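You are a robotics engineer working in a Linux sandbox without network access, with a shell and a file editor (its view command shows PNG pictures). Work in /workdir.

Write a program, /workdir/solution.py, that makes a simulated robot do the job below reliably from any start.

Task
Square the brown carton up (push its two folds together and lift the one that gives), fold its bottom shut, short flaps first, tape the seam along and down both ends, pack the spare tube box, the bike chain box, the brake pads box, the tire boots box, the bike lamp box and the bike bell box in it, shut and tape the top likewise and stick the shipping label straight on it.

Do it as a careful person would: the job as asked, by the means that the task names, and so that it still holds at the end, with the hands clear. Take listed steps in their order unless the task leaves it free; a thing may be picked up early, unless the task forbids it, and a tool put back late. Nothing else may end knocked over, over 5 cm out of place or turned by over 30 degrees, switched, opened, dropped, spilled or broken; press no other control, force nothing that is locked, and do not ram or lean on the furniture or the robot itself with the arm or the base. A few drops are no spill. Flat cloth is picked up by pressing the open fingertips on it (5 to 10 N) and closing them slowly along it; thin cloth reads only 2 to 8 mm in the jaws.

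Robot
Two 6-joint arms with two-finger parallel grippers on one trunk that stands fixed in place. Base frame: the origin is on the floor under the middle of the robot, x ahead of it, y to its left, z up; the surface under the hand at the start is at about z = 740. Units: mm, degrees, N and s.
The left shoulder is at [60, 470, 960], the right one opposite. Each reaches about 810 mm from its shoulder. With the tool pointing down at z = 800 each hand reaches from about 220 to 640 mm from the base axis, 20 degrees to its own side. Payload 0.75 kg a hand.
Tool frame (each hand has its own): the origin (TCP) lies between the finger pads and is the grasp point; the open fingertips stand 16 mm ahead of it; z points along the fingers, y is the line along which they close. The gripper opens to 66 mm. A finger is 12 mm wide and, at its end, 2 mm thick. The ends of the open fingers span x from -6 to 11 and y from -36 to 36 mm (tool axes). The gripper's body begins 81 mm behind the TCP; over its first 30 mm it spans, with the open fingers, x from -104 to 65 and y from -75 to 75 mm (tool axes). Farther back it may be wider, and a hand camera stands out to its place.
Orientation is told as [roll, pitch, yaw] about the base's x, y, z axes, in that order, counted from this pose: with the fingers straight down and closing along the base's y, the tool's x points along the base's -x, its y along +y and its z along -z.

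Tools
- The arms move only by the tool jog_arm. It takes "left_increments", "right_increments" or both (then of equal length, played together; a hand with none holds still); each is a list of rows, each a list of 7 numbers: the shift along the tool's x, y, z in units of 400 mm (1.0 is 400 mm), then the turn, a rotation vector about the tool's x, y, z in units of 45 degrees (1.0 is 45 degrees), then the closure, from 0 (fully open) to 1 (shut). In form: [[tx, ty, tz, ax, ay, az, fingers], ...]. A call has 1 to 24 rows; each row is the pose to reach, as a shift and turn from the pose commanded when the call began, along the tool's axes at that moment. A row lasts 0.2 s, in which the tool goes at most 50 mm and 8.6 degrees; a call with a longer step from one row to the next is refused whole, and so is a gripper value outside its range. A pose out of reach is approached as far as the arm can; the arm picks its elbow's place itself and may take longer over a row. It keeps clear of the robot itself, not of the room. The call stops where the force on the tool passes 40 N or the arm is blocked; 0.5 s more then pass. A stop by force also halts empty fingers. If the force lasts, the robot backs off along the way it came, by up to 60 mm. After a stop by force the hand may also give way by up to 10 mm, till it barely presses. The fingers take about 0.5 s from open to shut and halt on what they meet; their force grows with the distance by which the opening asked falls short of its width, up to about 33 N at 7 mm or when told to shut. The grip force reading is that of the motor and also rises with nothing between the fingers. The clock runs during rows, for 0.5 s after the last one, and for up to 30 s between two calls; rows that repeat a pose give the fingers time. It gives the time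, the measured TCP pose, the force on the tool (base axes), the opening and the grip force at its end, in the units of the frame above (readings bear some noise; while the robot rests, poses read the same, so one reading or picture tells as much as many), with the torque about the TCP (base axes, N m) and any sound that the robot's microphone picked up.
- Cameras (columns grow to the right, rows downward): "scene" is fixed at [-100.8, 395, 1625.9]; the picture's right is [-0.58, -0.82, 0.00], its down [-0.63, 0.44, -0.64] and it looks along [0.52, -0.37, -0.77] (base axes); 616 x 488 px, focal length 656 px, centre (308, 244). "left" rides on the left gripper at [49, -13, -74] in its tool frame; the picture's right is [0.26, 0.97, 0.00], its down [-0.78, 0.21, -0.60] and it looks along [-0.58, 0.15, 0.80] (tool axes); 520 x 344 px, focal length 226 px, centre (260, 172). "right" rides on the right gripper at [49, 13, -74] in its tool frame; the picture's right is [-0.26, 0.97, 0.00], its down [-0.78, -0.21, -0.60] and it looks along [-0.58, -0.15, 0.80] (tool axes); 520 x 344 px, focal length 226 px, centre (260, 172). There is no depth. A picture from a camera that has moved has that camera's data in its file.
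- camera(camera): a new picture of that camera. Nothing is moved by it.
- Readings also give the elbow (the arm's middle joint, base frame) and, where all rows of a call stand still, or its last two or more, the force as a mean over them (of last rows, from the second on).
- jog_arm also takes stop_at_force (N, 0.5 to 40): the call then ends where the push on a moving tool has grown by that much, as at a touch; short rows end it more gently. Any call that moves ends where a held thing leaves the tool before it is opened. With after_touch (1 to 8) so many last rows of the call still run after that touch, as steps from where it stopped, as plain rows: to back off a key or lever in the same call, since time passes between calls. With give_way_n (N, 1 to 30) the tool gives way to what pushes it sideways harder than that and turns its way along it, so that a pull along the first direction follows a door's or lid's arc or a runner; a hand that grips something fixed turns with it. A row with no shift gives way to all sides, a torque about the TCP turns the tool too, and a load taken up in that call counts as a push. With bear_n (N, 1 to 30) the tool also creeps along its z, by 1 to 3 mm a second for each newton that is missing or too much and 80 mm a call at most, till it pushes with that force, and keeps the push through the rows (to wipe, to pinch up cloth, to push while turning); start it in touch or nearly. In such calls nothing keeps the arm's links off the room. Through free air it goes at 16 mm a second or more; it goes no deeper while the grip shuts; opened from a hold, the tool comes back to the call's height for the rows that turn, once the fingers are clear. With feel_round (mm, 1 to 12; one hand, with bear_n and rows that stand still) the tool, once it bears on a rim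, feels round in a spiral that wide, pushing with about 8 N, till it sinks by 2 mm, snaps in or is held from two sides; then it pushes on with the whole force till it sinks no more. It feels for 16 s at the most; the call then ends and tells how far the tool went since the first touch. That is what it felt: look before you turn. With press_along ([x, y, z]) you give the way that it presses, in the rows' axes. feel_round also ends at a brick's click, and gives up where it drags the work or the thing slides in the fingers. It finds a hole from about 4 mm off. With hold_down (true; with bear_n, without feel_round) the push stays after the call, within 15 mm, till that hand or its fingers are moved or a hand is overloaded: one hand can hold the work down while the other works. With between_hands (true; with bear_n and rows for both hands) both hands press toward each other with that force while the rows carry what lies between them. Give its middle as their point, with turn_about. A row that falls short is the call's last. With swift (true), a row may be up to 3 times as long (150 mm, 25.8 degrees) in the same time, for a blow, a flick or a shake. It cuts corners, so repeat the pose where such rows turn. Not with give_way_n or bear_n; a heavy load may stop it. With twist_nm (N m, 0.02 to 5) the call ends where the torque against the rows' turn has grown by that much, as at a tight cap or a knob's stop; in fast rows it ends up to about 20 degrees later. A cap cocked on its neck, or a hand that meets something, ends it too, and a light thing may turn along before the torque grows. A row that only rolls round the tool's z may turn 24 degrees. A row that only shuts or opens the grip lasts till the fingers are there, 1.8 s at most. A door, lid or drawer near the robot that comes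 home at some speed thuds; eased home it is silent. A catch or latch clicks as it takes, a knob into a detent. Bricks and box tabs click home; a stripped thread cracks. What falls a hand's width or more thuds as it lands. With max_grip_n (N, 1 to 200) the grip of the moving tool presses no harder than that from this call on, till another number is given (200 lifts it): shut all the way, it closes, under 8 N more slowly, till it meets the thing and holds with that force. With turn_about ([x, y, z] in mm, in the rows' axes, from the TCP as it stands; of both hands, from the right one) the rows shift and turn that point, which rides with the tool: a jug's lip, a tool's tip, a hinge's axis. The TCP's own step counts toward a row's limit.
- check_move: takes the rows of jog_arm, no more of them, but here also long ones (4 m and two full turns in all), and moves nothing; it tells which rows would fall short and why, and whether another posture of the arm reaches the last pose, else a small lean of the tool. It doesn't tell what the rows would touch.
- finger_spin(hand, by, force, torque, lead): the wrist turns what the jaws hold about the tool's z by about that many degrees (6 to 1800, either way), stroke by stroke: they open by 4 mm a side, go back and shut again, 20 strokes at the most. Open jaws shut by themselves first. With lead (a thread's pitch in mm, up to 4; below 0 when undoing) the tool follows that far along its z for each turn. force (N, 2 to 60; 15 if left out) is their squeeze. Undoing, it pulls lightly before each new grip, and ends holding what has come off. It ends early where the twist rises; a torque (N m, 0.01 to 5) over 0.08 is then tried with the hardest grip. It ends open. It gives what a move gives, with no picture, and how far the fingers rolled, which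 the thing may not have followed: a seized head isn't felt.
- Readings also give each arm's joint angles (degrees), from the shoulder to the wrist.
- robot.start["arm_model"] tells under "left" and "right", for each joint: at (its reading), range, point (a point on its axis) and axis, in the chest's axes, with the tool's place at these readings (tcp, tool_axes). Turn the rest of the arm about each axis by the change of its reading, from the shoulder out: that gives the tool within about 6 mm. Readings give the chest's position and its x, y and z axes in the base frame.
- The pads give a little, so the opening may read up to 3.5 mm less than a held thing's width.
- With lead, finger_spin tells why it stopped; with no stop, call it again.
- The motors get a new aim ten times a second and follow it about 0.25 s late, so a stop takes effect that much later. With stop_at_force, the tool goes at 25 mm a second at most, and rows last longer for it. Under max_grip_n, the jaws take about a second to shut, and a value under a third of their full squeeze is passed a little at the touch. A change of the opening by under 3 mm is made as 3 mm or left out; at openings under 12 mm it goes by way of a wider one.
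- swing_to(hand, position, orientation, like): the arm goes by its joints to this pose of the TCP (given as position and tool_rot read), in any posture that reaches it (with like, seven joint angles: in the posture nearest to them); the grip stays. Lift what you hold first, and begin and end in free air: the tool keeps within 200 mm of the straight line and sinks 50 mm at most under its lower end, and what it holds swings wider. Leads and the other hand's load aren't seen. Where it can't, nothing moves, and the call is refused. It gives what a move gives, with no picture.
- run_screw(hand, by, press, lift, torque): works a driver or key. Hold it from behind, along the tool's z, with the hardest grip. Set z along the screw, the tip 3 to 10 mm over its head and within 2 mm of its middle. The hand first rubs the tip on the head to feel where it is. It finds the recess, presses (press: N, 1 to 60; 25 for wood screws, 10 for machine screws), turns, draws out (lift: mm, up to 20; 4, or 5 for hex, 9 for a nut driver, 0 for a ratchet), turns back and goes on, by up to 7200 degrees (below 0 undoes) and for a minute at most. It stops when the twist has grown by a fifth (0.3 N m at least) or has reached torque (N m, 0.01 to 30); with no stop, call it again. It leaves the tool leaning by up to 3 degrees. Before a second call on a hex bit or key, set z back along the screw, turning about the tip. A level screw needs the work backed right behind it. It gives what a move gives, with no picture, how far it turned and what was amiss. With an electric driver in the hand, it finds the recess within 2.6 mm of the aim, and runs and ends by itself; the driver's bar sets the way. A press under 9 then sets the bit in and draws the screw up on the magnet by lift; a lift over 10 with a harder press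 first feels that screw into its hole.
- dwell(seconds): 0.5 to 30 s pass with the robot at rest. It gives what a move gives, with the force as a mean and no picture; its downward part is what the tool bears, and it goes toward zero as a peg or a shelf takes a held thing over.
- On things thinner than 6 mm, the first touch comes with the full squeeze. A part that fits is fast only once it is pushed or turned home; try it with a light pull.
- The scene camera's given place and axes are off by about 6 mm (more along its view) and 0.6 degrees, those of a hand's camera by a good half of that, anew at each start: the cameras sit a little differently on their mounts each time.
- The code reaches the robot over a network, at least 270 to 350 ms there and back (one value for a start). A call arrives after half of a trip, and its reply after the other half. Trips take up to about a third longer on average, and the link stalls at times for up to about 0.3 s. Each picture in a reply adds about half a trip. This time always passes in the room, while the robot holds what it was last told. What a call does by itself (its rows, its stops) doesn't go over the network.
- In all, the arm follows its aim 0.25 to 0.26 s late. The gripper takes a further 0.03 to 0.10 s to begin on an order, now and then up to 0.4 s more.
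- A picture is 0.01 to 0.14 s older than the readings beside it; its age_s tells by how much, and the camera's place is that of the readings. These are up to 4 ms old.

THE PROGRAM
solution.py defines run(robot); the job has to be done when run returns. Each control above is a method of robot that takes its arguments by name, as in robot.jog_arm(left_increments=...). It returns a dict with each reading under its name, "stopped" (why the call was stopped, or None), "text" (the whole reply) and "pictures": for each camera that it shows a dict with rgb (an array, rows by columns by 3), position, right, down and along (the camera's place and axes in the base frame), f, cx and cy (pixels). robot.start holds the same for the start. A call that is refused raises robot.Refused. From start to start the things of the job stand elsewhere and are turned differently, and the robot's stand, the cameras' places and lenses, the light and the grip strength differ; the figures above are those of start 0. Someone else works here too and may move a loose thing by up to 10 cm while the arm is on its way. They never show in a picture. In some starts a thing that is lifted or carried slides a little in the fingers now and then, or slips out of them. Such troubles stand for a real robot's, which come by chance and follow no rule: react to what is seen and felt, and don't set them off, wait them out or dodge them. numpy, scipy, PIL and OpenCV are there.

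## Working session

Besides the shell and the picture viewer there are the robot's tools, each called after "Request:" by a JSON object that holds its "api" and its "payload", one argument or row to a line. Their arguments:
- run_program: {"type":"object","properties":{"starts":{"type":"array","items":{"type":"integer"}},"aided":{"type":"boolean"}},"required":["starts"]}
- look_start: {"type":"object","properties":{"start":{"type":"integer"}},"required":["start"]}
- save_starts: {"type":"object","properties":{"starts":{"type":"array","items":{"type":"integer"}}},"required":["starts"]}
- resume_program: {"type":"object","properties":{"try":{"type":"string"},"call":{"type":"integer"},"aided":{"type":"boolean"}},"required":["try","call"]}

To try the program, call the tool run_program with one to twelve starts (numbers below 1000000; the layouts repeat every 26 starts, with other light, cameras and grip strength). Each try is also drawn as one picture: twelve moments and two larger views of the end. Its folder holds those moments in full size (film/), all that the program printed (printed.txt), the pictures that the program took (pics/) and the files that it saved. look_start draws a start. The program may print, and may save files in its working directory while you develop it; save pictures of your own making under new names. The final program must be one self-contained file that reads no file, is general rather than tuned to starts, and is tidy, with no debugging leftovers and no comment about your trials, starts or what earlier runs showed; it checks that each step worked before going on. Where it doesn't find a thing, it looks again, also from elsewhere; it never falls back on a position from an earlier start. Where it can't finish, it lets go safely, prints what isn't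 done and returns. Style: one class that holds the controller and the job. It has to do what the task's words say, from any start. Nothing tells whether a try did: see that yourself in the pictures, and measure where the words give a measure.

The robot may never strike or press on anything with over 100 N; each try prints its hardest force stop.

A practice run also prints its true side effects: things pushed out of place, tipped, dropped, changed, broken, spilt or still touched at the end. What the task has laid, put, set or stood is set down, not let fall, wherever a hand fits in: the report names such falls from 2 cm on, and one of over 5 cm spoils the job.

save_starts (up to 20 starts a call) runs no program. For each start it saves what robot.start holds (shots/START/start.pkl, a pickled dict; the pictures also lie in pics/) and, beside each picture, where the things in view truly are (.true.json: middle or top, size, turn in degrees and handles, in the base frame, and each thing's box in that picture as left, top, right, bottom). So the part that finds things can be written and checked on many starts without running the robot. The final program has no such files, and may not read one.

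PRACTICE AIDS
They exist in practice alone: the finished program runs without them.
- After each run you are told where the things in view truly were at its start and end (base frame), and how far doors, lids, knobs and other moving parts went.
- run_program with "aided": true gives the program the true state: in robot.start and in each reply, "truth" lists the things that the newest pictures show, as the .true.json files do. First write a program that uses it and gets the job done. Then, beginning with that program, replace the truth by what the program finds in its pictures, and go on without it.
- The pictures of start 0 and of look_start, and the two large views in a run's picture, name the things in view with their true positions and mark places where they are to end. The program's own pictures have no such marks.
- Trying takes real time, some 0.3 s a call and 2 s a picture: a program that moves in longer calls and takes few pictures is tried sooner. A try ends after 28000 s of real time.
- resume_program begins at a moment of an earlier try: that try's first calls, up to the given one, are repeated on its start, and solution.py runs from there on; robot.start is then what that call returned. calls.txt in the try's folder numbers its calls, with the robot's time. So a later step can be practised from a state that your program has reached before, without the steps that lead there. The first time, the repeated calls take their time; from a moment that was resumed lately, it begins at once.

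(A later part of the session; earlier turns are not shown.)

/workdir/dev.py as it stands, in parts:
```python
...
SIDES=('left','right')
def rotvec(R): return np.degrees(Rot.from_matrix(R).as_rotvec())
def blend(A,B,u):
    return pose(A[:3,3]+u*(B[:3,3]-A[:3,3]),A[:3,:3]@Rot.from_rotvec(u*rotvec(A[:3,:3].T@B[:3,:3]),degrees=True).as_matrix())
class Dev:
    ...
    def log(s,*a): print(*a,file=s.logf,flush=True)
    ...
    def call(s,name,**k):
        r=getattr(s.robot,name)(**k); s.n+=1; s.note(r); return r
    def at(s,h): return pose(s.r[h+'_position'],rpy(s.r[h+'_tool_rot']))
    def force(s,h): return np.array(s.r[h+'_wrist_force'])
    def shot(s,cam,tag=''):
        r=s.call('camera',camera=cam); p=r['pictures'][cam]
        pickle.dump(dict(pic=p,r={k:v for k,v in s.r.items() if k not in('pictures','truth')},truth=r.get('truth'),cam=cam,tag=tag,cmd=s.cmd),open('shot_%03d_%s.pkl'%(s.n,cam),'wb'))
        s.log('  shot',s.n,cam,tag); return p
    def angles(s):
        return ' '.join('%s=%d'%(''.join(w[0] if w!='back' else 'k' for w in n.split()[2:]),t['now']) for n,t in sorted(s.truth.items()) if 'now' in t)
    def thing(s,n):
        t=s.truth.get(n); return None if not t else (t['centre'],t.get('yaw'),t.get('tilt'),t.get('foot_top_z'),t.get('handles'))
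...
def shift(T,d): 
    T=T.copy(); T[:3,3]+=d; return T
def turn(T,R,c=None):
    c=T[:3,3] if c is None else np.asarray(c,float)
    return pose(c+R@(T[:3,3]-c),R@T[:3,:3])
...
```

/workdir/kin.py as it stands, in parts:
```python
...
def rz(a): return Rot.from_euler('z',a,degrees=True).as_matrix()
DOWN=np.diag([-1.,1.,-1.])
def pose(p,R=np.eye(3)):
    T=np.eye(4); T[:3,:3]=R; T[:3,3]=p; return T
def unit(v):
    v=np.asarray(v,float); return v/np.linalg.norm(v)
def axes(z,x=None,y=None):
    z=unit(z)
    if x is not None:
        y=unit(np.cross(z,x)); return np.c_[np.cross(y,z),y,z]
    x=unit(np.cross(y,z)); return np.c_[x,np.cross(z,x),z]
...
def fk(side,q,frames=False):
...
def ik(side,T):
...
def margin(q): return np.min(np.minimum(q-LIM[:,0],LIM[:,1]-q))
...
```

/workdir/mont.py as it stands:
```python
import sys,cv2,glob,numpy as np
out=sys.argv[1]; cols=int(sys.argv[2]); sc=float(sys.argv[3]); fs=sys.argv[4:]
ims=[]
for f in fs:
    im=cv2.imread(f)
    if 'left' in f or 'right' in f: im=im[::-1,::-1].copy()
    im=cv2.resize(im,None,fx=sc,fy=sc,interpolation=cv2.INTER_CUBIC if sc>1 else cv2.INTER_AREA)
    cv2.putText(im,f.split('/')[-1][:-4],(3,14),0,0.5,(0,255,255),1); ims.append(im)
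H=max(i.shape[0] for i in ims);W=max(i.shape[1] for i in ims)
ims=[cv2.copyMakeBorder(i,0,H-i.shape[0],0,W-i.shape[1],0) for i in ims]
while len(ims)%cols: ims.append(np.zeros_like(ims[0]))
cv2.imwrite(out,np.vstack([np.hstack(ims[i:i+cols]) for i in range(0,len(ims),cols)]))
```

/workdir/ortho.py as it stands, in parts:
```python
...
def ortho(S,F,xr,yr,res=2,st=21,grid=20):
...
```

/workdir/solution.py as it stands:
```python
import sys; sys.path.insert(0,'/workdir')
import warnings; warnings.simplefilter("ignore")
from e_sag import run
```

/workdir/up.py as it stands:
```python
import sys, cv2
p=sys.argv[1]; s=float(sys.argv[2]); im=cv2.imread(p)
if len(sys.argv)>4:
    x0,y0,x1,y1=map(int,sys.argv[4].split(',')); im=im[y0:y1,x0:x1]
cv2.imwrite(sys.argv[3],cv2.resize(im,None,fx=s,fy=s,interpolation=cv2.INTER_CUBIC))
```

View /workdir/v/a.png

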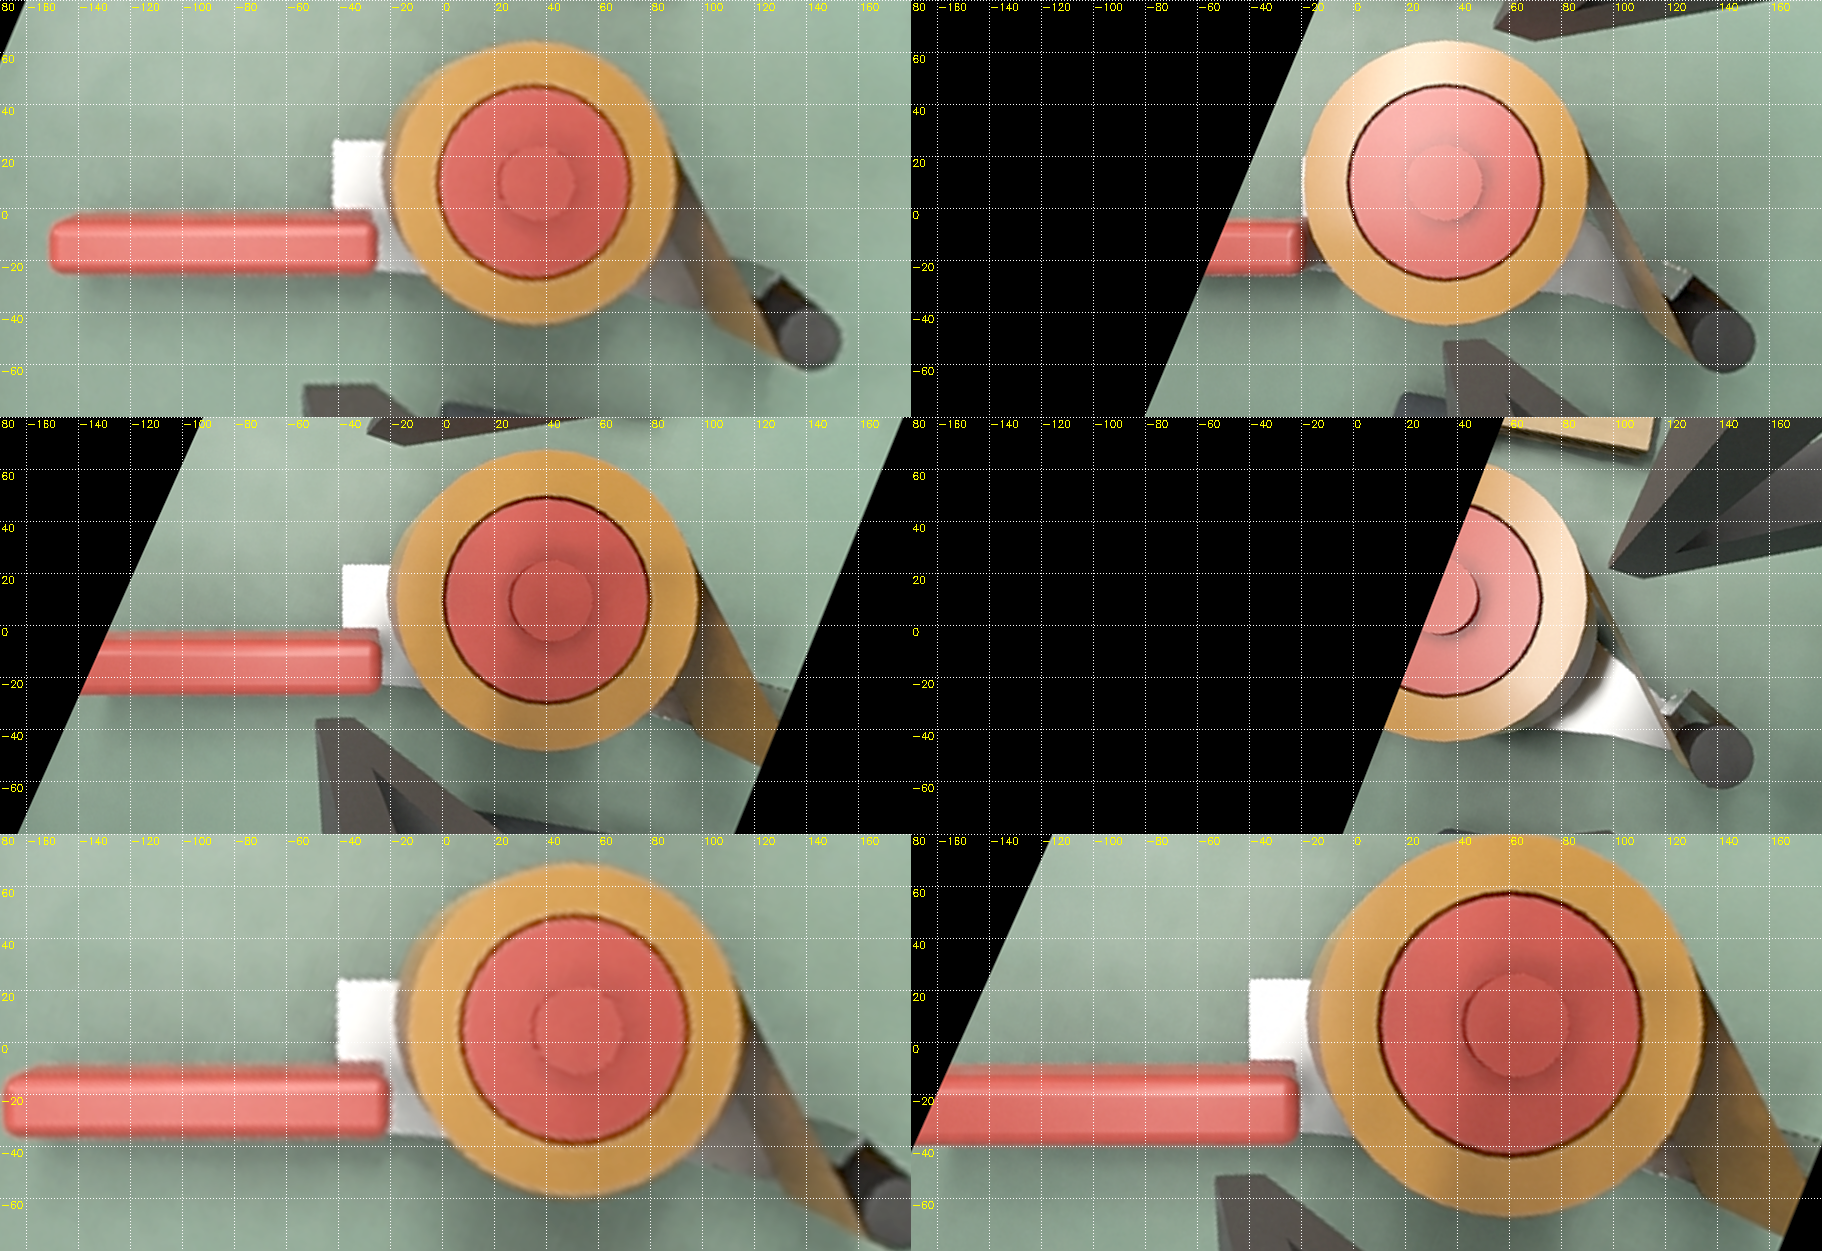

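```bash
cd /workdir
cat > ctl.py <<'E'
from dev import *
OFFS={21:{'left':[-1.15,-0.16,-0.11,2.59,1.3,3.33],'right':[-1.53,-0.29,0.52,3.99,-0.42,-3.84]},
      22:{'left':[-0.62,0.06,-0.26,-1.25,2.87,-0.75],'right':[-0.26,-0.12,-0.01,-0.72,1.18,2.84]},
      23:{'left':[-0.28,-0.19,0.19,-0.29,0.67,-1.9],'right':[-0.75,0.1,0.14,3.22,-0.68,5.45]}}
GIVE=np.array([0,.14,.12,.9,.55,3]); PLAY=np.array([.15,.72,.4,.25,.27,.25])
UP=np.array([0,0,1.])
def grav(h,q,load=None):
    s=1 if h=='right' else -1
    T,(sh,el,wr),(R1,R2,R3,R4,R5,R6)=fk(h,q,True)
    M=[(0.8,sh+.7*(el-sh),1),(.32,el+.35*(wr-el),2),(.41,el+.85*(wr-el),3),(.12,wr,4),(.7,wr+R6@[-8,0,85],5)]
    if load is not None: M.append((load[0],T[:3,3]+R6@load[1],5))
    ax=[s*UP,R1[:,1],R1[:,1],s*R3[:,2],R4[:,1],s*R5[:,2]]; pt=[sh,sh,el,wr,wr,wr]
    return np.array([sum(m*9.81e-3*(np.cross(c-pt[j],-UP)@ax[j]) for m,c,k in M if k>=j) for j in range(6)])
class Ctl(Dev):
    def __init__(s,robot,st=21,state=None):
        s.off={h:np.array(OFFS[st][h]) for h in SIDES}
        super().__init__(robot)
        s.load={h:None for h in SIDES}; s.q={h:s.qr(h)+s.off[h] for h in SIDES}; s.dirn={h:np.zeros(6) for h in SIDES}; s.mem={}
        if state: s.__dict__.update(pickle.load(open(state,'rb')))
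    def save(s,name):
        pickle.dump({k:getattr(s,k) for k in('cmd','grip','load','q','dirn','mem')},open(name+'.pkl','wb')); s.log('saved',name,'after call',s.n)
    def qr(s,h): return np.delete(s.r[h+'_joint angles'],2)
    def true(s,h): return fk(h,s.qr(h)+s.off[h])
    def aim(s,h): return fk(h,s.q[h])
    def solve(s,h,T,q0):
        c=ik(h,T)
        if not c: raise ValueError('reach %s %s'%(h,T[:3,3]))
        c=[q0+(q-q0+180)%360-180 for q in c]; q=min(c,key=lambda q:np.abs(q-q0).sum())
        if margin(q-s.off[h])<1: raise ValueError('limit %s %s %s'%(h,T[:3,3],q))
        return q
    def order(s,h,q,d): return fk(h,q-s.off[h]-GIVE*grav(h,q,s.load[h])+PLAY*d)
    def status(s,h):
        A=s.true(h);C=s.aim(h)
        return '%s p%s e%s r%s F%s T%s g%.1f/%.0f q%s'%(h[0],A[:3,3].round().astype(int),A[:3,3]-C[:3,3],rotvec(A[:3,:3]@C[:3,:3].T),s.force(h).round().astype(int),np.round(np.array(s.r[h+'_ft_torque'])*10).astype(int),s.r[h+'_finger_gap'],s.r[h+'_gripper_force'],s.qr(h).round().astype(int))
    def extra(s,r):
        e=super().extra(r) or {}; e.pop('stops so far',None); return e or ''
    def swing(s,h,T,flip=0):
        q=ik(h,T)[flip]; d=np.clip((q-s.q[h])/.5,-1,1); C=s.order(h,q,d); s.q[h]=q; s.dirn[h]=d
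        return super().swing(h,C,q-s.off[h])
    def go(s,left=None,right=None,v=30,w=6,gl=None,gr=None,hold=0,tag='',**opt):
        way={h:(list(t) if isinstance(t,list) else [t]) for h,t in (('left',left),('right',right)) if t is not None}
        for h,g in (('left',gl),('right',gr)):
            if g is not None:
                s.grip[h]=g; way.setdefault(h,[s.aim(h)])
        m=max(len(x) for x in way.values())
        for h in way: way[h]=[s.aim(h)]+way[h]+[way[h][-1]]*(m-len(way[h]))
        rows={h:[] for h in way}
        for i in range(m):
            n=max(max(np.linalg.norm(x[i+1][:3,3]-x[i][:3,3])/v,np.linalg.norm(rotvec(x[i][:3,:3].T@x[i+1][:3,:3]))/w) for x in way.values())
            n=max(1,int(np.ceil(n-1e-6)))
            for h,x in way.items(): rows[h]+=[blend(x[i],x[i+1],(k+1)/n) for k in range(n)]
        for h in rows:
            q,d=s.q[h],s.dirn[h]; out=[]
            for T in rows[h]+[rows[h][-1]]*hold:
                n=s.solve(h,T,q); d=np.clip(d+(n-q)/.25,-1,1); q=n; out.append((s.order(h,q,d),q,d))
            rows[h]=out
        N=len(next(iter(rows.values())))
        for a in range(0,N,24):
            k={}
            for h in rows:
                I=np.linalg.inv(s.cmd[h]); out=[]
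                for T,_,_ in rows[h][a:a+24]:
                    D=I@T; out.append([*map(float,D[:3,3]/400),*map(float,rotvec(D[:3,:3])/45),float(s.grip[h])])
                k[h+'_increments']=out
            r=s.call('jog_arm',**k,**opt)
            for h in rows: s.cmd[h],s.q[h],s.dirn[h]=rows[h][a:a+24][-1]
            s.log('#%d %s'%(s.n,tag),'STOP '+str(r['stopped'])[:90] if r['stopped'] else '',s.extra(r),' | '.join(' '.join(s.status(h).split()) for h in rows))
            if r['stopped']:
                for h in rows: s.cmd[h]=s.at(h); s.q[h]=s.qr(h)+s.off[h]
                break
        return r
    def see(s,tag='',cam='scene',what=('brown carton',)):
        s.truth={}; s.shot(cam,tag); s.log('     ',s.angles(),*[s.thing(n) for n in what])
inv=np.linalg.inv
def arc(T,axis,ang,c,n=None):
    n=n or max(1,int(np.ceil(abs(ang)/6)))
    return [turn(T,Rot.from_rotvec(unit(axis)*ang*(k+1)/n,degrees=True).as_matrix(),c) for k in range(n)]
ROLLER=np.array([141.5,-50.5,0])
def gun_grasp(alpha,x=-55,dz=0):
    a=np.radians(alpha); return pose([x,-16.5,dz],axes([np.sin(a),0,-np.cos(a)],x=[-1,0,0]))
def gun_at(p,t,n):
    "gun frame with roller centre p, travel t; n: angle in the gun frame of the downward direction"
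    t=unit(t); z=np.cross(t,-UP); a=np.radians(n)
    x=-UP*np.cos(a)+t*np.sin(a); R=np.c_[x,np.cross(z,x),z]
    return pose(np.array(p)-R@ROLLER,R)
E
cat > e_gun.py <<'E'
from ctl import *
def run(robot):
    d=Ctl(robot); GN=('red tape gun',)
    d.swing('left',pose([330,400,1050],DOWN)); d.swing('right',pose([330,-400,1050],DOWN))
    G=pose([439,-351,769],rz(10)); H=gun_grasp(28,-55,3)
    d.go(right=shift(G@H,[-10,0,70]),gr=0.2); d.go(right=G@H,v=15); d.see('pre','right',GN)
    d.go(gr=1,hold=5); d.see('grip','right',GN)
    d.load['right']=(0.3,(inv(H)@[10,0,0,1])[:3])
    d.go(right=shift(G@H,[0,0,30]),v=10); d.see('lift','right',GN)
    d.go(right=shift(G@H,[0,0,150]),v=15); d.see('lift','right',GN)
    d.call('dwell',seconds=3); d.log(d.r['right_mean force']); d.see('lift','right',GN); d.see('','scene',GN)
    t=[-1,0,0]
    d.go(right=gun_at([500,-150,880],t,-40)@H,w=4); d.see('up','right',GN); d.see('','scene',GN)
    d.save('held')
E
sed -i 's/e_sag/e_gun/' solution.py; python3 -c "
from ctl import *
G=pose([439,-351,769],rz(10)); H=gun_grasp(28,-55,3)
A=shift(G@H,[0,0,150]);B=gun_at([500,-150,880],[-1,0,0],-40)@H
print(gun_at([500,-150,880],[-1,0,0],-40))
for u in np.linspace(0,1,6): print(ik('right',blend(A,B,u))[0])
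print(grav('left',np.array([63,25,108,-77,32,-43.])))
"
```

```text
[[   0.6    0.8    0.   447.7]
 [  -0.     0.    -1.  -150. ]
 [  -0.8    0.6    0.  1020.9]
 [   0.     0.     0.     1. ]]
[ 18.1 -11.5 135.4  -8.   28.5  14.2]
[ 17.8  -9.7 127.1  13.9  38.9  12.4]
[ 17.6  -7.4 121.5  31.   45.4  16.9]
[ 18.5  -5.5 118.9  47.8  47.6  22.9]
[ 21.3  -3.9 118.8  66.3  45.7  27.7]
[ 26.7  -2.5 119.9  88.9  40.8  28.5]
[ 0.   6.8  3.1  0.2 -0.1 -0. ]
```

Request:
{"api": "run_program", "payload": {
  "starts": [21],
  "aided": true
}}

```text
start 21: the program ran to its end; ended at 29 s after 18 calls; force stops 0; side effects: bs gun is still touched; picture: runs/008_start21/film.png
truly, at the start (base frame, mm): brown carton middle [405.0, 35.0, 742.0], turned -90.0 degrees; spare tube box middle [535.0, 345.0, 760.0], turned -4.0 degrees; brown carton inside top [360.0, 35.0, 823.0], turned -90.0 degrees; bike chain box middle [525.0, 240.0, 752.0], turned 3.0 degrees; brake pads box middle [410.0, 350.0, 751.0], turned 5.0 degrees; tire boots box middle [405.0, 245.0, 751.0], turned -6.0 degrees; bike lamp box middle [305.0, 345.0, 757.0], turned -86.0 degrees; bike bell box middle [305.0, 240.0, 759.0], turned -95.0 degrees; shipping label middle [490.0, -500.0, 815.0], turned -90.0 degrees; brown carton back bottom flap middle [314.0, -125.0, 751.0], turned to 0.0 degrees (shut 90.0, open 0.0); brown carton back wall middle [405.0, -125.0, 751.0], turned to 178.0 degrees (shut 90.0, open 0.0); brown carton front bottom flap middle [314.0, 35.0, 742.0], turned to 0.0 degrees (shut 90.0, open 0.0); brown carton left bottom flap middle [318.0, 70.0, 748.0], turned to 0.0 degrees (shut 90.0, open 0.0); brown carton back top flap middle [496.0, -125.0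, 751.0], turned to 0.0 degrees (shut 90.0, open 0.0); brown carton left wall middle [405.0, 70.0, 748.0], turned to 2.0 degrees (shut 90.0, open 0.0); brown carton front top flap middle [496.0, 35.0, 742.0], turned to 0.0 degrees (shut 90.0, open 0.0)
truly, at the end (base frame, mm): brown carton middle [405.0, 35.0, 742.0], turned -90.0 degrees; spare tube box middle [535.0, 345.0, 760.0], turned -4.0 degrees; brown carton inside top [360.0, 35.0, 823.0], turned -90.0 degrees; bike chain box middle [525.0, 240.0, 752.0], turned 3.0 degrees; brake pads box middle [410.0, 350.0, 751.0], turned 5.0 degrees; tire boots box middle [405.0, 245.0, 751.0], turned -6.0 degrees; bike lamp box middle [305.0, 345.0, 757.0], turned -86.0 degrees; bike bell box middle [305.0, 240.0, 759.0], turned -95.0 degrees; shipping label middle [490.0, -500.0, 815.0], turned -90.0 degrees; red tape gun middle [447.0, -140.0, 1017.0], turned 21.0 degrees; brown carton back wall middle [405.0, -125.0, 751.0], turned to 178.0 degrees (shut 90.0, open 0.0); brown carton back bottom flap middle [314.0, -125.0, 751.0], turned to 0.0 degrees (shut 90.0, open 0.0); brown carton back top flap middle [496.0, -125.0, 751.0], turned to 0.0 degrees (shut 90.0, open 0.0); brown carton front bottom flap middle [314.0, 35.0, 742.0], turned to 0.0 degrees (shut 90.0, open 0.0); brown carton front top flap middle [496.0, 35.0, 742.0], turned to 0.0 degrees (shut 90.0, open 0.0); brown carton left wall middle [405.0, 70.0, 748.0], turned to 2.0 degrees (shut 90.0, open 0.0)
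truly, parts that move: brown carton back bottom flap turns from 90 (shut) to 0 (open) degrees: 0 at the start, 0 to 0 on the way, 0 at the end; brown carton back wall turns from 90 (shut) to 0 (open) degrees: 178 at the start, 178 to 178 on the way, 178 at the end; brown carton front bottom flap turns from 90 (shut) to 0 (open) degrees: 0 at the start, 0 to 0 on the way, 0 at the end; brown carton left bottom flap turns from 90 (shut) to 0 (open) degrees: 0 at the start, 0 to 0 on the way, 0 at the end; brown carton back top flap turns from 90 (shut) to 0 (open) degrees: 0 at the start, 0 to 0 on the way, 0 at the end; brown carton left wall turns from 90 (shut) to 0 (open) degrees: 2 at the start, 2 to 2 on the way, 2 at the end; brown carton front top flap turns from 90 (shut) to 0 (open) degrees: 0 at the start, 0 to 0 on the way, 0 at the end; brown carton right wall turns from 90 (shut) to 0 (open) degrees: 2 at the start, 2 to 2 on the way, 2 at the end
```

```bash
cd /workdir; cat > last.sh <<'E'
#!/bin/bash
# usage: last.sh [cols scale] : log + montage of the pictures of the newest run
R=$(ls -d runs/*_* | sort | tail -1); echo $R; cat $R/log.txt | grep -v '^  shot' | cut -c1-${W:-260}; tail -n 4 $R/printed.txt
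python3 - "$R" "${1:-4}" "${2:-0.85}" "${3:-}" <<'P'
import sys,glob,pickle,cv2,numpy as np
R,cols,sc=sys.argv[1],int(sys.argv[2]),float(sys.argv[3]); ims=[]
for f in sorted(glob.glob(R+'/shot_*.pkl')):
    S=pickle.load(open(f,'rb')); im=S['pic']['rgb'][:,:,::-1].copy()
    if S['cam']!='scene': im=im[::-1,::-1].copy()
    elif sys.argv[4]:
        x0,y0,x1,y1=map(int,sys.argv[4].split(',')); im=im[y0:y1,x0:x1]; im=cv2.resize(im,(520,int(520*im.shape[0]/im.shape[1])),interpolation=cv2.INTER_CUBIC)
    else: im=cv2.resize(im,(520,412),interpolation=cv2.INTER_AREA)
    im=cv2.resize(im,None,fx=sc,fy=sc,interpolation=cv2.INTER_CUBIC if sc>1 else cv2.INTER_AREA)
    cv2.putText(im,f.split('_')[-2]+' '+S['tag'],(3,14),0,0.5,(0,255,255),1); ims.append(im)
if ims:
    H=max(i.shape[0] for i in ims);W=max(i.shape[1] for i in ims)
    ims=[cv2.copyMakeBorder(i,0,H-i.shape[0],0,W-i.shape[1],0) for i in ims]
    while len(ims)%cols: ims.append(np.zeros_like(ims[0]))
    cv2.imwrite('v/a.png',np.vstack([np.hstack(ims[i:i+cols]) for i in range(0,len(ims),cols)]))
P
E
chmod +x last.sh; ./last.sh
```

```text
runs/008_start21
#1 t1.4 swing  
     l p[ 331  401 1052] e[0.8 0.6 1.6] r[ 0.  -0.4 -0. ] F[ 7 -3  3] T[0 3 0] g66.1/0 q[ 16 -15 108  -3  86  11]
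#2 t3.4 swing  
     r p[ 330 -400 1052] e[ 0.4 -0.3  1.7] r[ 0.  -0.2  0.3] F[8 2 3] T[ 0  2 -1] g66.1/0 q[ 16 -15 107  -4  88  18]
#3    r p[ 377 -376 840] e[-0.5 0.7 -2. ] r[ 0.1 0.2 -0.1] F[0 0 3] T[-2 2 -1] g52.8/0 q[ 20 1 143 -30 10 38]
#4    r p[ 388 -377 771] e[ 0.8 -0.1 -1.3] r[-0.1 0.1 -0.2] F[-4 -2 4] T[0 2 0] g52.8/0 q[ 20 18 142 -156 9 164]
      kbf=0 ktf=0 kw=178 fbf=0 rw=2 ([439.0, -351.0, 769.0], 10.0, 0, [740.0, 798.0], [[350.0, -384.0, 769.0]])
#6    r p[ 389 -377 771] e[ 1.7 0. -1.2] r[-0.2 -0.3 -0.1] F[-5 0 5] T[ 1 -2 0] g21.7/33 q[ 20 18 142 -157 9 164]
      kbf=0 ktf=0 kw=178 fbf=0 rw=2 ([439.0, -351.0, 769.0], 10.0, 0, [740.0, 798.0], [[350.0, -384.0, 769.0]])
#8    r p[ 391 -377 802] e[ 3. -0.1 -0.1] r[-0.6 -0.6 1.5] F[ 6 4 -6] T[-3 0 0] g21.7/33 q[ 19 11 142 -112 4 118]
      kbf=0 ktf=0 kw=178 rtf=0 rw=2 ([441.0, -350.0, 793.0], 10.0, 9, [739.0, 846.0], [[353.0, -384.0, 808.0]])
#10    r p[ 387 -377 920] e[-1.2 0. -2.2] r[-0.1 0.6 0.4] F[ 1 1 -11] T[-1 1 0] g21.7/33 q[ 20 -11 135 -11 29 17]
      kbf=0 ktf=0 kw=178 rtf=0 rw=2 ([438.0, -351.0, 906.0], 10.0, 14, [840.0, 972.0], [[352.0, -384.0, 929.0]])
[0.48, -0.33, -10.84]
      kbf=0 ktf=0 kw=178 rtf=0 rw=2 ([438.0, -351.0, 906.0], 10.0, 14, [840.0, 972.0], [[352.0, -384.0, 929.0]])
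      kbf=0 ktf=0 kw=178 rtf=0 rw=2 ([438.0, -351.0, 906.0], 10.0, 14, [840.0, 972.0], [[352.0, -384.0, 929.0]])
#15    r p[ 398 -179 1033] e[-0.1 -1. -4.6] r[-0.2 1.1 -0.4] F[1 0 0] T[-2 3 3] g21.7/33 q[ 25 -3 119 72 44 33]
#16    r p[ 400 -154 1047] e[-0.1 -1.3 -5. ] r[-0.2 1.2 -0.4] F[0 0 1] T[-2 2 1] g21.7/32 q[ 28 -2 120 85 41 33]
      kbf=0 ktf=0 kw=178 fbf=0 ftf=0 lw=2 ([447.0, -141.0, 1017.0], 21.0, 101, [856.0, 1178.0], [[377.0, -162.0, 1077.0]])
      kbf=0 ktf=0 kw=178 fbf=0 ftf=0 lw=2 ([447.0, -141.0, 1017.0], 21.0, 101, [856.0, 1178.0], [[377.0, -162.0, 1077.0]])
saved held after call 18
```

View /workdir/v/a.png

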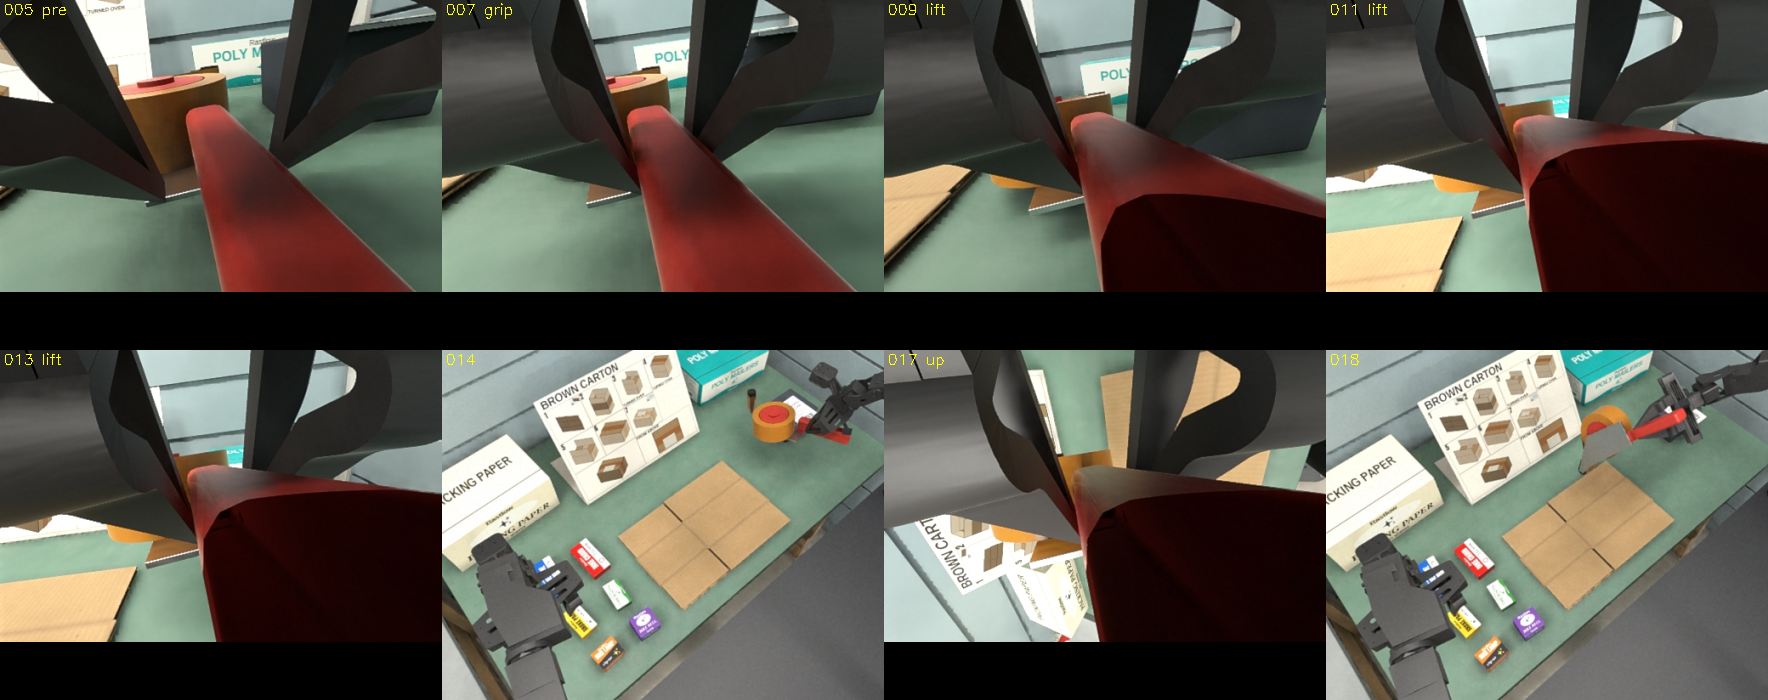

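```bash
cd /workdir; cat >> ctl.py <<'E'
def _ortho(T):
    u,_,vt=np.linalg.svd(T[:3,:3]); return pose(T[:3,3],u@vt)
CAM={h:_ortho(T) for h,T in CAM.items()}
def look(h,eye,tgt,up=UP,pitch=0):
    a=unit(np.array(tgt,float)-eye); Rc=axes(a,y=up)@rx(pitch)
    return pose(eye,Rc)@inv(CAM[h])
E
cat > e_tape.py <<'E'
from ctl import *
def run(robot):
    d=Ctl(robot,state='/workdir/runs/008_start21/held.pkl'); GN=('red tape gun','brown carton')
    H=gun_grasp(42,-55,3); t=[-1,0,0]; n=-40
    d.swing('left',look('left',[400,60,850],[420,-150,780],pitch=-15))
    g=lambda x,z,n=n:gun_at([x,-150,752.5+12+z],t,n)@H
    d.go(right=g(500,30)); d.see('above','left',GN)
    d.go(right=g(500,0),v=8); d.see('0','left',GN)
    d.go(right=g(500,-6),v=8); d.see('-6','left',GN)
    d.go(right=g(460,-6),v=8); d.see('40','left',GN)
    d.go(right=g(380,-6),v=8); d.see('120','left',GN)
    d.save('laid')
    d.go(right=g(380,30),v=8); d.see('lift30','left',GN)
    d.go(right=g(380,30,-10),v=8); d.see('n-10','left',GN)
    d.go(right=g(380,60,-10),v=8); d.see('lift60','left',GN)
    d.go(right=g(380,120,-10),v=8); d.see('lift120','left',GN)
E
sed -i 's/e_gun/e_tape/' solution.py; python3 -c "
from ctl import *
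T=look('left',[400,60,850],[420,-150,780],pitch=-15);print(T,ik('left',T))
H=gun_grasp(42,-55,3)
for x,z,n in ((500,0,-40),(380,0,-40),(380,60,-10)): print(ik('right',gun_at([x,-150,765+z],[-1,0,0],n)@H)[0])
"
```

```text
[[  0.2   1.    0.1 408.6]
 [  0.6  -0.1  -0.8 -28.8]
 [ -0.7   0.2  -0.6 841.2]
 [  0.    0.    0.    1. ]] [array([  46.1,   40.6,   86. ,   71.6,   30. , -111. ]), array([  46.1,   40.6,   86. , -108.4,  -30. ,   69. ])]
[ 33.6   6.3 128.6 115.3  24.9  -0.3]
[ 51.6  -8.  146.7 157.4  19.  -31.3]
[ 29.7  -0.  110.3  52.2  48.1  86.3]
```

Request:
{"api": "resume_program", "payload": {
  "try": "runs/008_start21",
  "call": 18,
  "aided": true
}}

```text
start 21: the program ran to its end; ended at 54 s after 19 calls; force stops 0; side effects: bs gun is still touched; picture: runs/009_start21/film.png
truly, at the start (base frame, mm): brown carton middle [405.0, 35.0, 742.0], turned -90.0 degrees; spare tube box middle [535.0, 345.0, 760.0], turned -4.0 degrees; brown carton inside top [360.0, 35.0, 823.0], turned -90.0 degrees; bike chain box middle [525.0, 240.0, 752.0], turned 3.0 degrees; brake pads box middle [410.0, 350.0, 751.0], turned 5.0 degrees; tire boots box middle [405.0, 245.0, 751.0], turned -6.0 degrees; bike lamp box middle [305.0, 345.0, 757.0], turned -86.0 degrees; bike bell box middle [305.0, 240.0, 759.0], turned -95.0 degrees; shipping label middle [490.0, -500.0, 815.0], turned -90.0 degrees; brown carton back bottom flap middle [314.0, -125.0, 751.0], turned to 0.0 degrees (shut 90.0, open 0.0); brown carton back wall middle [405.0, -125.0, 751.0], turned to 178.0 degrees (shut 90.0, open 0.0); brown carton front bottom flap middle [314.0, 35.0, 742.0], turned to 0.0 degrees (shut 90.0, open 0.0); brown carton left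 bottom flap middle [318.0, 70.0, 748.0], turned to 0.0 degrees (shut 90.0, open 0.0); brown carton back top flap middle [496.0, -125.0, 751.0], turned to 0.0 degrees (shut 90.0, open 0.0); brown carton left wall middle [405.0, 70.0, 748.0], turned to 2.0 degrees (shut 90.0, open 0.0); brown carton front top flap middle [496.0, 35.0, 742.0], turned to 0.0 degrees (shut 90.0, open 0.0)
truly, at the end (base frame, mm): spare tube box middle [535.0, 345.0, 760.0], turned -4.0 degrees; bike chain box middle [525.0, 240.0, 752.0], turned 3.0 degrees; brake pads box middle [410.0, 350.0, 751.0], turned 5.0 degrees; tire boots box middle [405.0, 245.0, 751.0], turned -6.0 degrees; bike lamp box middle [305.0, 345.0, 757.0], turned -86.0 degrees; shipping label middle [490.0, -500.0, 815.0], turned -90.0 degrees; red tape gun middle [405.0, -154.0, 1028.0], turned -3.0 degrees; brown carton back wall middle [405.0, -125.0, 751.0], turned to 178.0 degrees (shut 90.0, open 0.0); brown carton left wall middle [405.0, 70.0, 748.0], turned to 2.0 degrees (shut 90.0, open 0.0); brown carton front top flap middle [496.0, 35.0, 742.0], turned to 0.0 degrees (shut 90.0, open 0.0); brown carton front bottom flap middle [314.0, 35.0, 742.0], turned to -0.0 degrees (shut 90.0, open 0.0); brown carton back top flap middle [496.0, -125.0, 751.0], turned to 0.4 degrees (shut 90.0, open 0.0); brown carton left top flap middle [492.0, 70.0, 748.0], turned to 0.0 degrees (shut 90.0, open 0.0); brown carton back bottom flap middle [314.0, -125.0, 751.0], turned to 0.0 degrees (shut 90.0, open 0.0); brown carton left bottom flap middle [318.0, 70.0, 748.0], turned to 0.0 degrees (shut 90.0, open 0.0); leaflet middle [764.0, -60.0, 873.0], turned -90.0 degrees
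truly, parts that move: brown carton back bottom flap turns from 90 (shut) to 0 (open) degrees: 0 at the start, 0 to 0 on the way, 0 at the end; brown carton back wall turns from 90 (shut) to 0 (open) degrees: 178 at the start, 178 to 178 on the way, 178 at the end; brown carton front bottom flap turns from 90 (shut) to 0 (open) degrees: 0 at the start, 0 to 0 on the way, -0 at the end; brown carton left bottom flap turns from 90 (shut) to 0 (open) degrees: 0 at the start, 0 to 0 on the way, 0 at the end; brown carton back top flap turns from 90 (shut) to 0 (open) degrees: 0 at the start, 0 to 0.4 on the way, 0.4 at the end; brown carton left wall turns from 90 (shut) to 0 (open) degrees: 2 at the start, 2 to 2 on the way, 2 at the end; brown carton front top flap turns from 90 (shut) to 0 (open) degrees: 0 at the start, 0 to 0 on the way, 0 at the end; brown carton left top flap turns from 90 (shut) to 0 (open) degrees: 0 at the start, 0 to 0 on the way, 0 at the end
```

```bash
cd /workdir; sed -i 's/d.log(.     .,s.angles()/XX/' ctl.py; ./last.sh 3 1.1
```

```text
runs/009_start21
#1 t31.8 swing  
     l p[408 -29 842] e[-0.6 -0.1  0.5] r[ 0.   0.  -0.1] F[-5  6  5] T[ 0  2 -3] g66.1/0 q[  47   41   86   69   29 -114]
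#2    r p[ 400 -153 963] e[-0.2 -0.1 -3.9] r[ 0.1 0.8 -0.1] F[1 1 1] T[0 3 2] g21.7/33 q[ 35 3 126 98 24 18]
      ktf=0 kw=178 fbf=0 ftf=0 ltf=0 lw=2 ([448.0, -154.0, 930.0], -1.0, 90, [771.0, 1089.0], [[376.0, -153.0, 992.0]]) ([405.0, 35.0, 742.0], -90.0, 0, [740.0, 743.0], None)
#4    r p[ 400 -153 935] e[ 0.5 -0.1 -1.5] r[-0. 0.3 -0.4] F[0 1 2] T[-3 1 -2] g21.7/33 q[ 35 7 128 112 25 3]
      ktf=0 kw=178 fbf=0 ftf=0 ltf=0 lw=2 ([448.0, -152.0, 904.0], 0.0, 90, [746.0, 1062.0], [[375.0, -152.0, 965.0]]) ([405.0, 35.0, 746.0], -90.0, 2, [740.0, 752.0], None)
#6    r p[ 400 -152 933] e[0.5 1.4 1.9] r[-0. -1. 0.6] F[0 0 4] T[-2 -3 -3] g21.7/33 q[ 35 8 128 114 26 -1]
      ktf=0 kw=178 fbf=0 ftf=0 ltf=0 lw=2 ([450.0, -151.0, 903.0], 1.0, 90, [746.0, 1060.0], [[375.0, -151.0, 962.0]]) ([405.0, 35.0, 746.0], -90.0, 2, [740.0, 752.0], None)
#8    r p[ 361 -153 933] e[1.3 0.3 2.2] r[-0.1 -0.9 0.5] F[ 9 5 -6] T[ 2 -2 2] g21.7/33 q[ 40 3 135 125 25 -8]
      ktf=0 kw=178 fbf=0 ftf=0 ltf=0 lw=2 ([410.0, -152.0, 903.0], 0.0, 90, [746.0, 1060.0], [[336.0, -152.0, 963.0]]) ([405.0, 35.0, 746.0], -90.0, 2, [740.0, 752.0], None)
#10    r p[ 281 -152 933] e[1.4 0.7 2.5] r[-0.3 -1.3 0.7] F[ 6 6 -6] T[ 2 -3 1] g21.7/33 q[ 53 -6 146 155 21 -30]
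      ktf=0 kw=178 fbf=0 ftf=0 ltf=0 lw=2 ([331.0, -152.0, 903.0], 0.0, 89, [746.0, 1060.0], [[256.0, -152.0, 962.0]]) ([405.0, 35.0, 746.0], -90.0, 2, [740.0, 752.0], None)
saved laid after call 11
#12    r p[ 280 -155 963] e[ 0.1 -1.8 -3.8] r[-0.2 0.6 -0.4] F[ 5 0 -9] T[2 2 2] g21.7/32 q[ 53 -13 144 140 13 -13]
      ktf=0 kw=178 fbf=0 ftf=0 ltf=0 lw=2 ([328.0, -155.0, 931.0], -1.0, 90, [773.0, 1090.0], [[256.0, -154.0, 993.0]]) ([405.0, 35.0, 742.0], -90.0, 0, [740.0, 744.0], None)
#14    r p[ 378 -155 989] e[-1. -1.6 -4.9] r[-0.2 0.5 -0.3] F[-8 -4 -5] T[ 1 0 -2] g21.7/33 q[ 31 3 114 53 45 83]
      ktf=0 kw=178 fbf=0 ftf=0 ltf=0 lw=2 ([404.0, -154.0, 937.0], -3.0, 90, [776.0, 1099.0], [[372.0, -154.0, 1027.0]]) ([405.0, 35.0, 742.0], -90.0, 0, [740.0, 744.0], None)
#16    r p[ 379 -154 1020] e[-0.5 -0.5 -4.2] r[-0.3 0.9 -0.1] F[ 1 2 -10] T[ 1 0 -2] g21.7/33 q[ 31 1 110 48 49 90]
      ktf=0 kw=178 fbf=0 ftf=0 ltf=0 lw=2 ([404.0, -154.0, 967.0], -3.0, 89, [806.0, 1129.0], [[373.0, -153.0, 1057.0]]) ([405.0, 35.0, 742.0], -90.0, 0, [740.0, 744.0], None)
#18    r p[ 379 -154 1079] e[-0.1 -0.7 -5.2] r[-0.2 0.8 -0.3] F[ 1 1 -10] T[ 2 0 -2] g21.7/34 q[ 31 -2 102 42 56 101]
      ktf=0 kw=178 fbf=0 ftf=0 ltf=0 lw=2 ([405.0, -154.0, 1028.0], -3.0, 90, [866.0, 1189.0], [[374.0, -153.0, 1117.0]]) ([405.0, 35.0, 742.0], -90.0, 0, [740.0, 744.0], None)
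```

View /workdir/v/a.png

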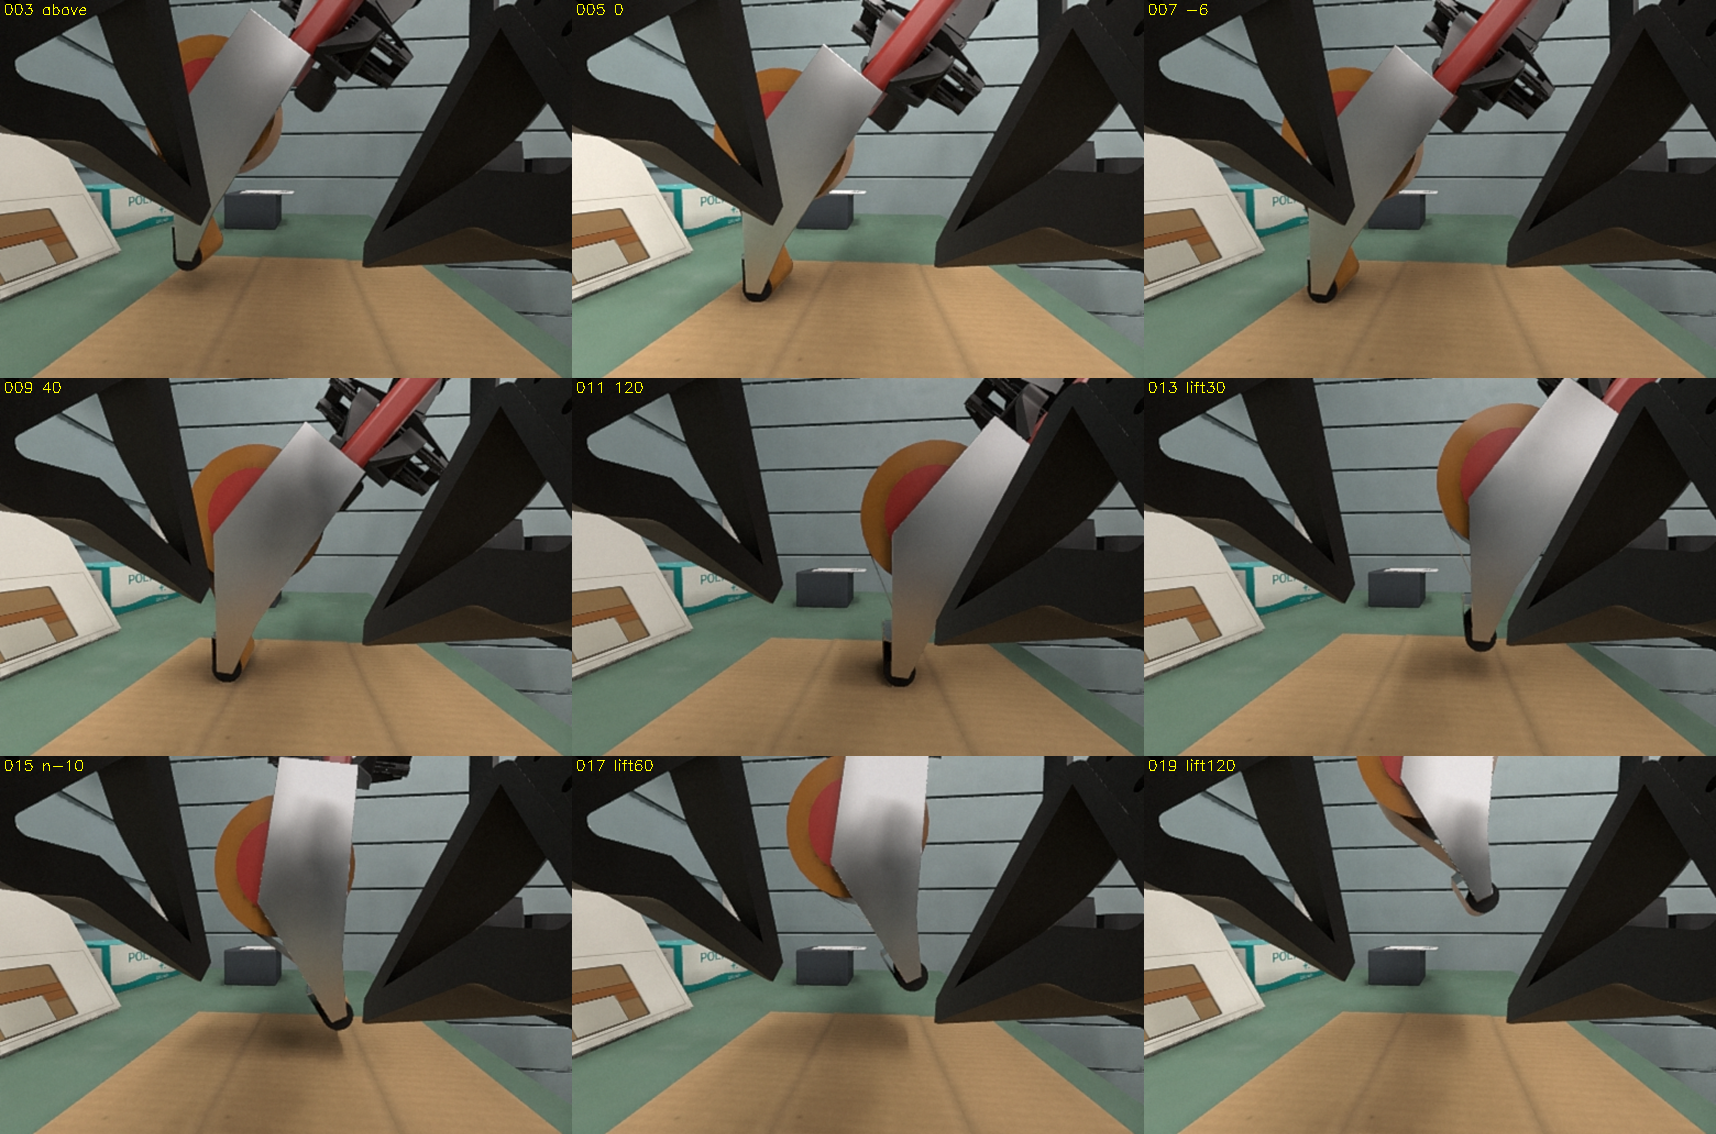

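```bash
cd /workdir; cat > e_tape.py <<'E'
from ctl import *
def run(robot):
    d=Ctl(robot,state='/workdir/runs/008_start21/held.pkl'); GN=('red tape gun',)
    H=gun_grasp(42,-55,3); t=[-1,0,0]; n=-40
    d.swing('left',look('left',[400,60,850],[420,-150,780],pitch=-15))
    g=lambda x,z,n=n:gun_at([x,-150,750+12+z],t,n)@H
    d.go(right=g(450,30)); d.go(right=g(450,-18),v=8); d.go(right=g(390,-18),v=8); d.see('hard','left',GN)
    d.go(right=g(390,30),v=8); d.see('lift','left',GN)
    d.go(right=g(450,30,0)); d.go(right=g(450,-14,0),v=8); d.go(right=g(390,-14,0),v=8); d.see('n0','left',GN)
    d.go(right=g(390,30,0),v=8); d.see('lift','left',GN)
    d.go(right=g(400,30,35)); d.go(right=g(400,-8,35),v=8); d.go(right=g(350,-8,35),v=8); d.see('n35','left',GN)
    d.go(right=g(350,30,35),v=8); d.see('lift','left',GN)
E
python3 -c "
from ctl import *
H=gun_grasp(42,-55,3)
for x,z,n in ((450,0,0),(400,0,35),(350,30,35)): print(ik('right',gun_at([x,-150,765+z],[-1,0,0],n)@H)[0])
"; sed -i "s/s.log('     ',s.angles(),/s.log('     ',s.angles() if 'brown carton' in what else '',/" ctl.py
```

```text
[21.7 24.5 87.7 53.2 59.5 86.6]
[ 16.8  58.3  41.5  55.5  93.2 119.3]
[ 18.4  43.2  64.6  55.8  87.5 113.6]
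```

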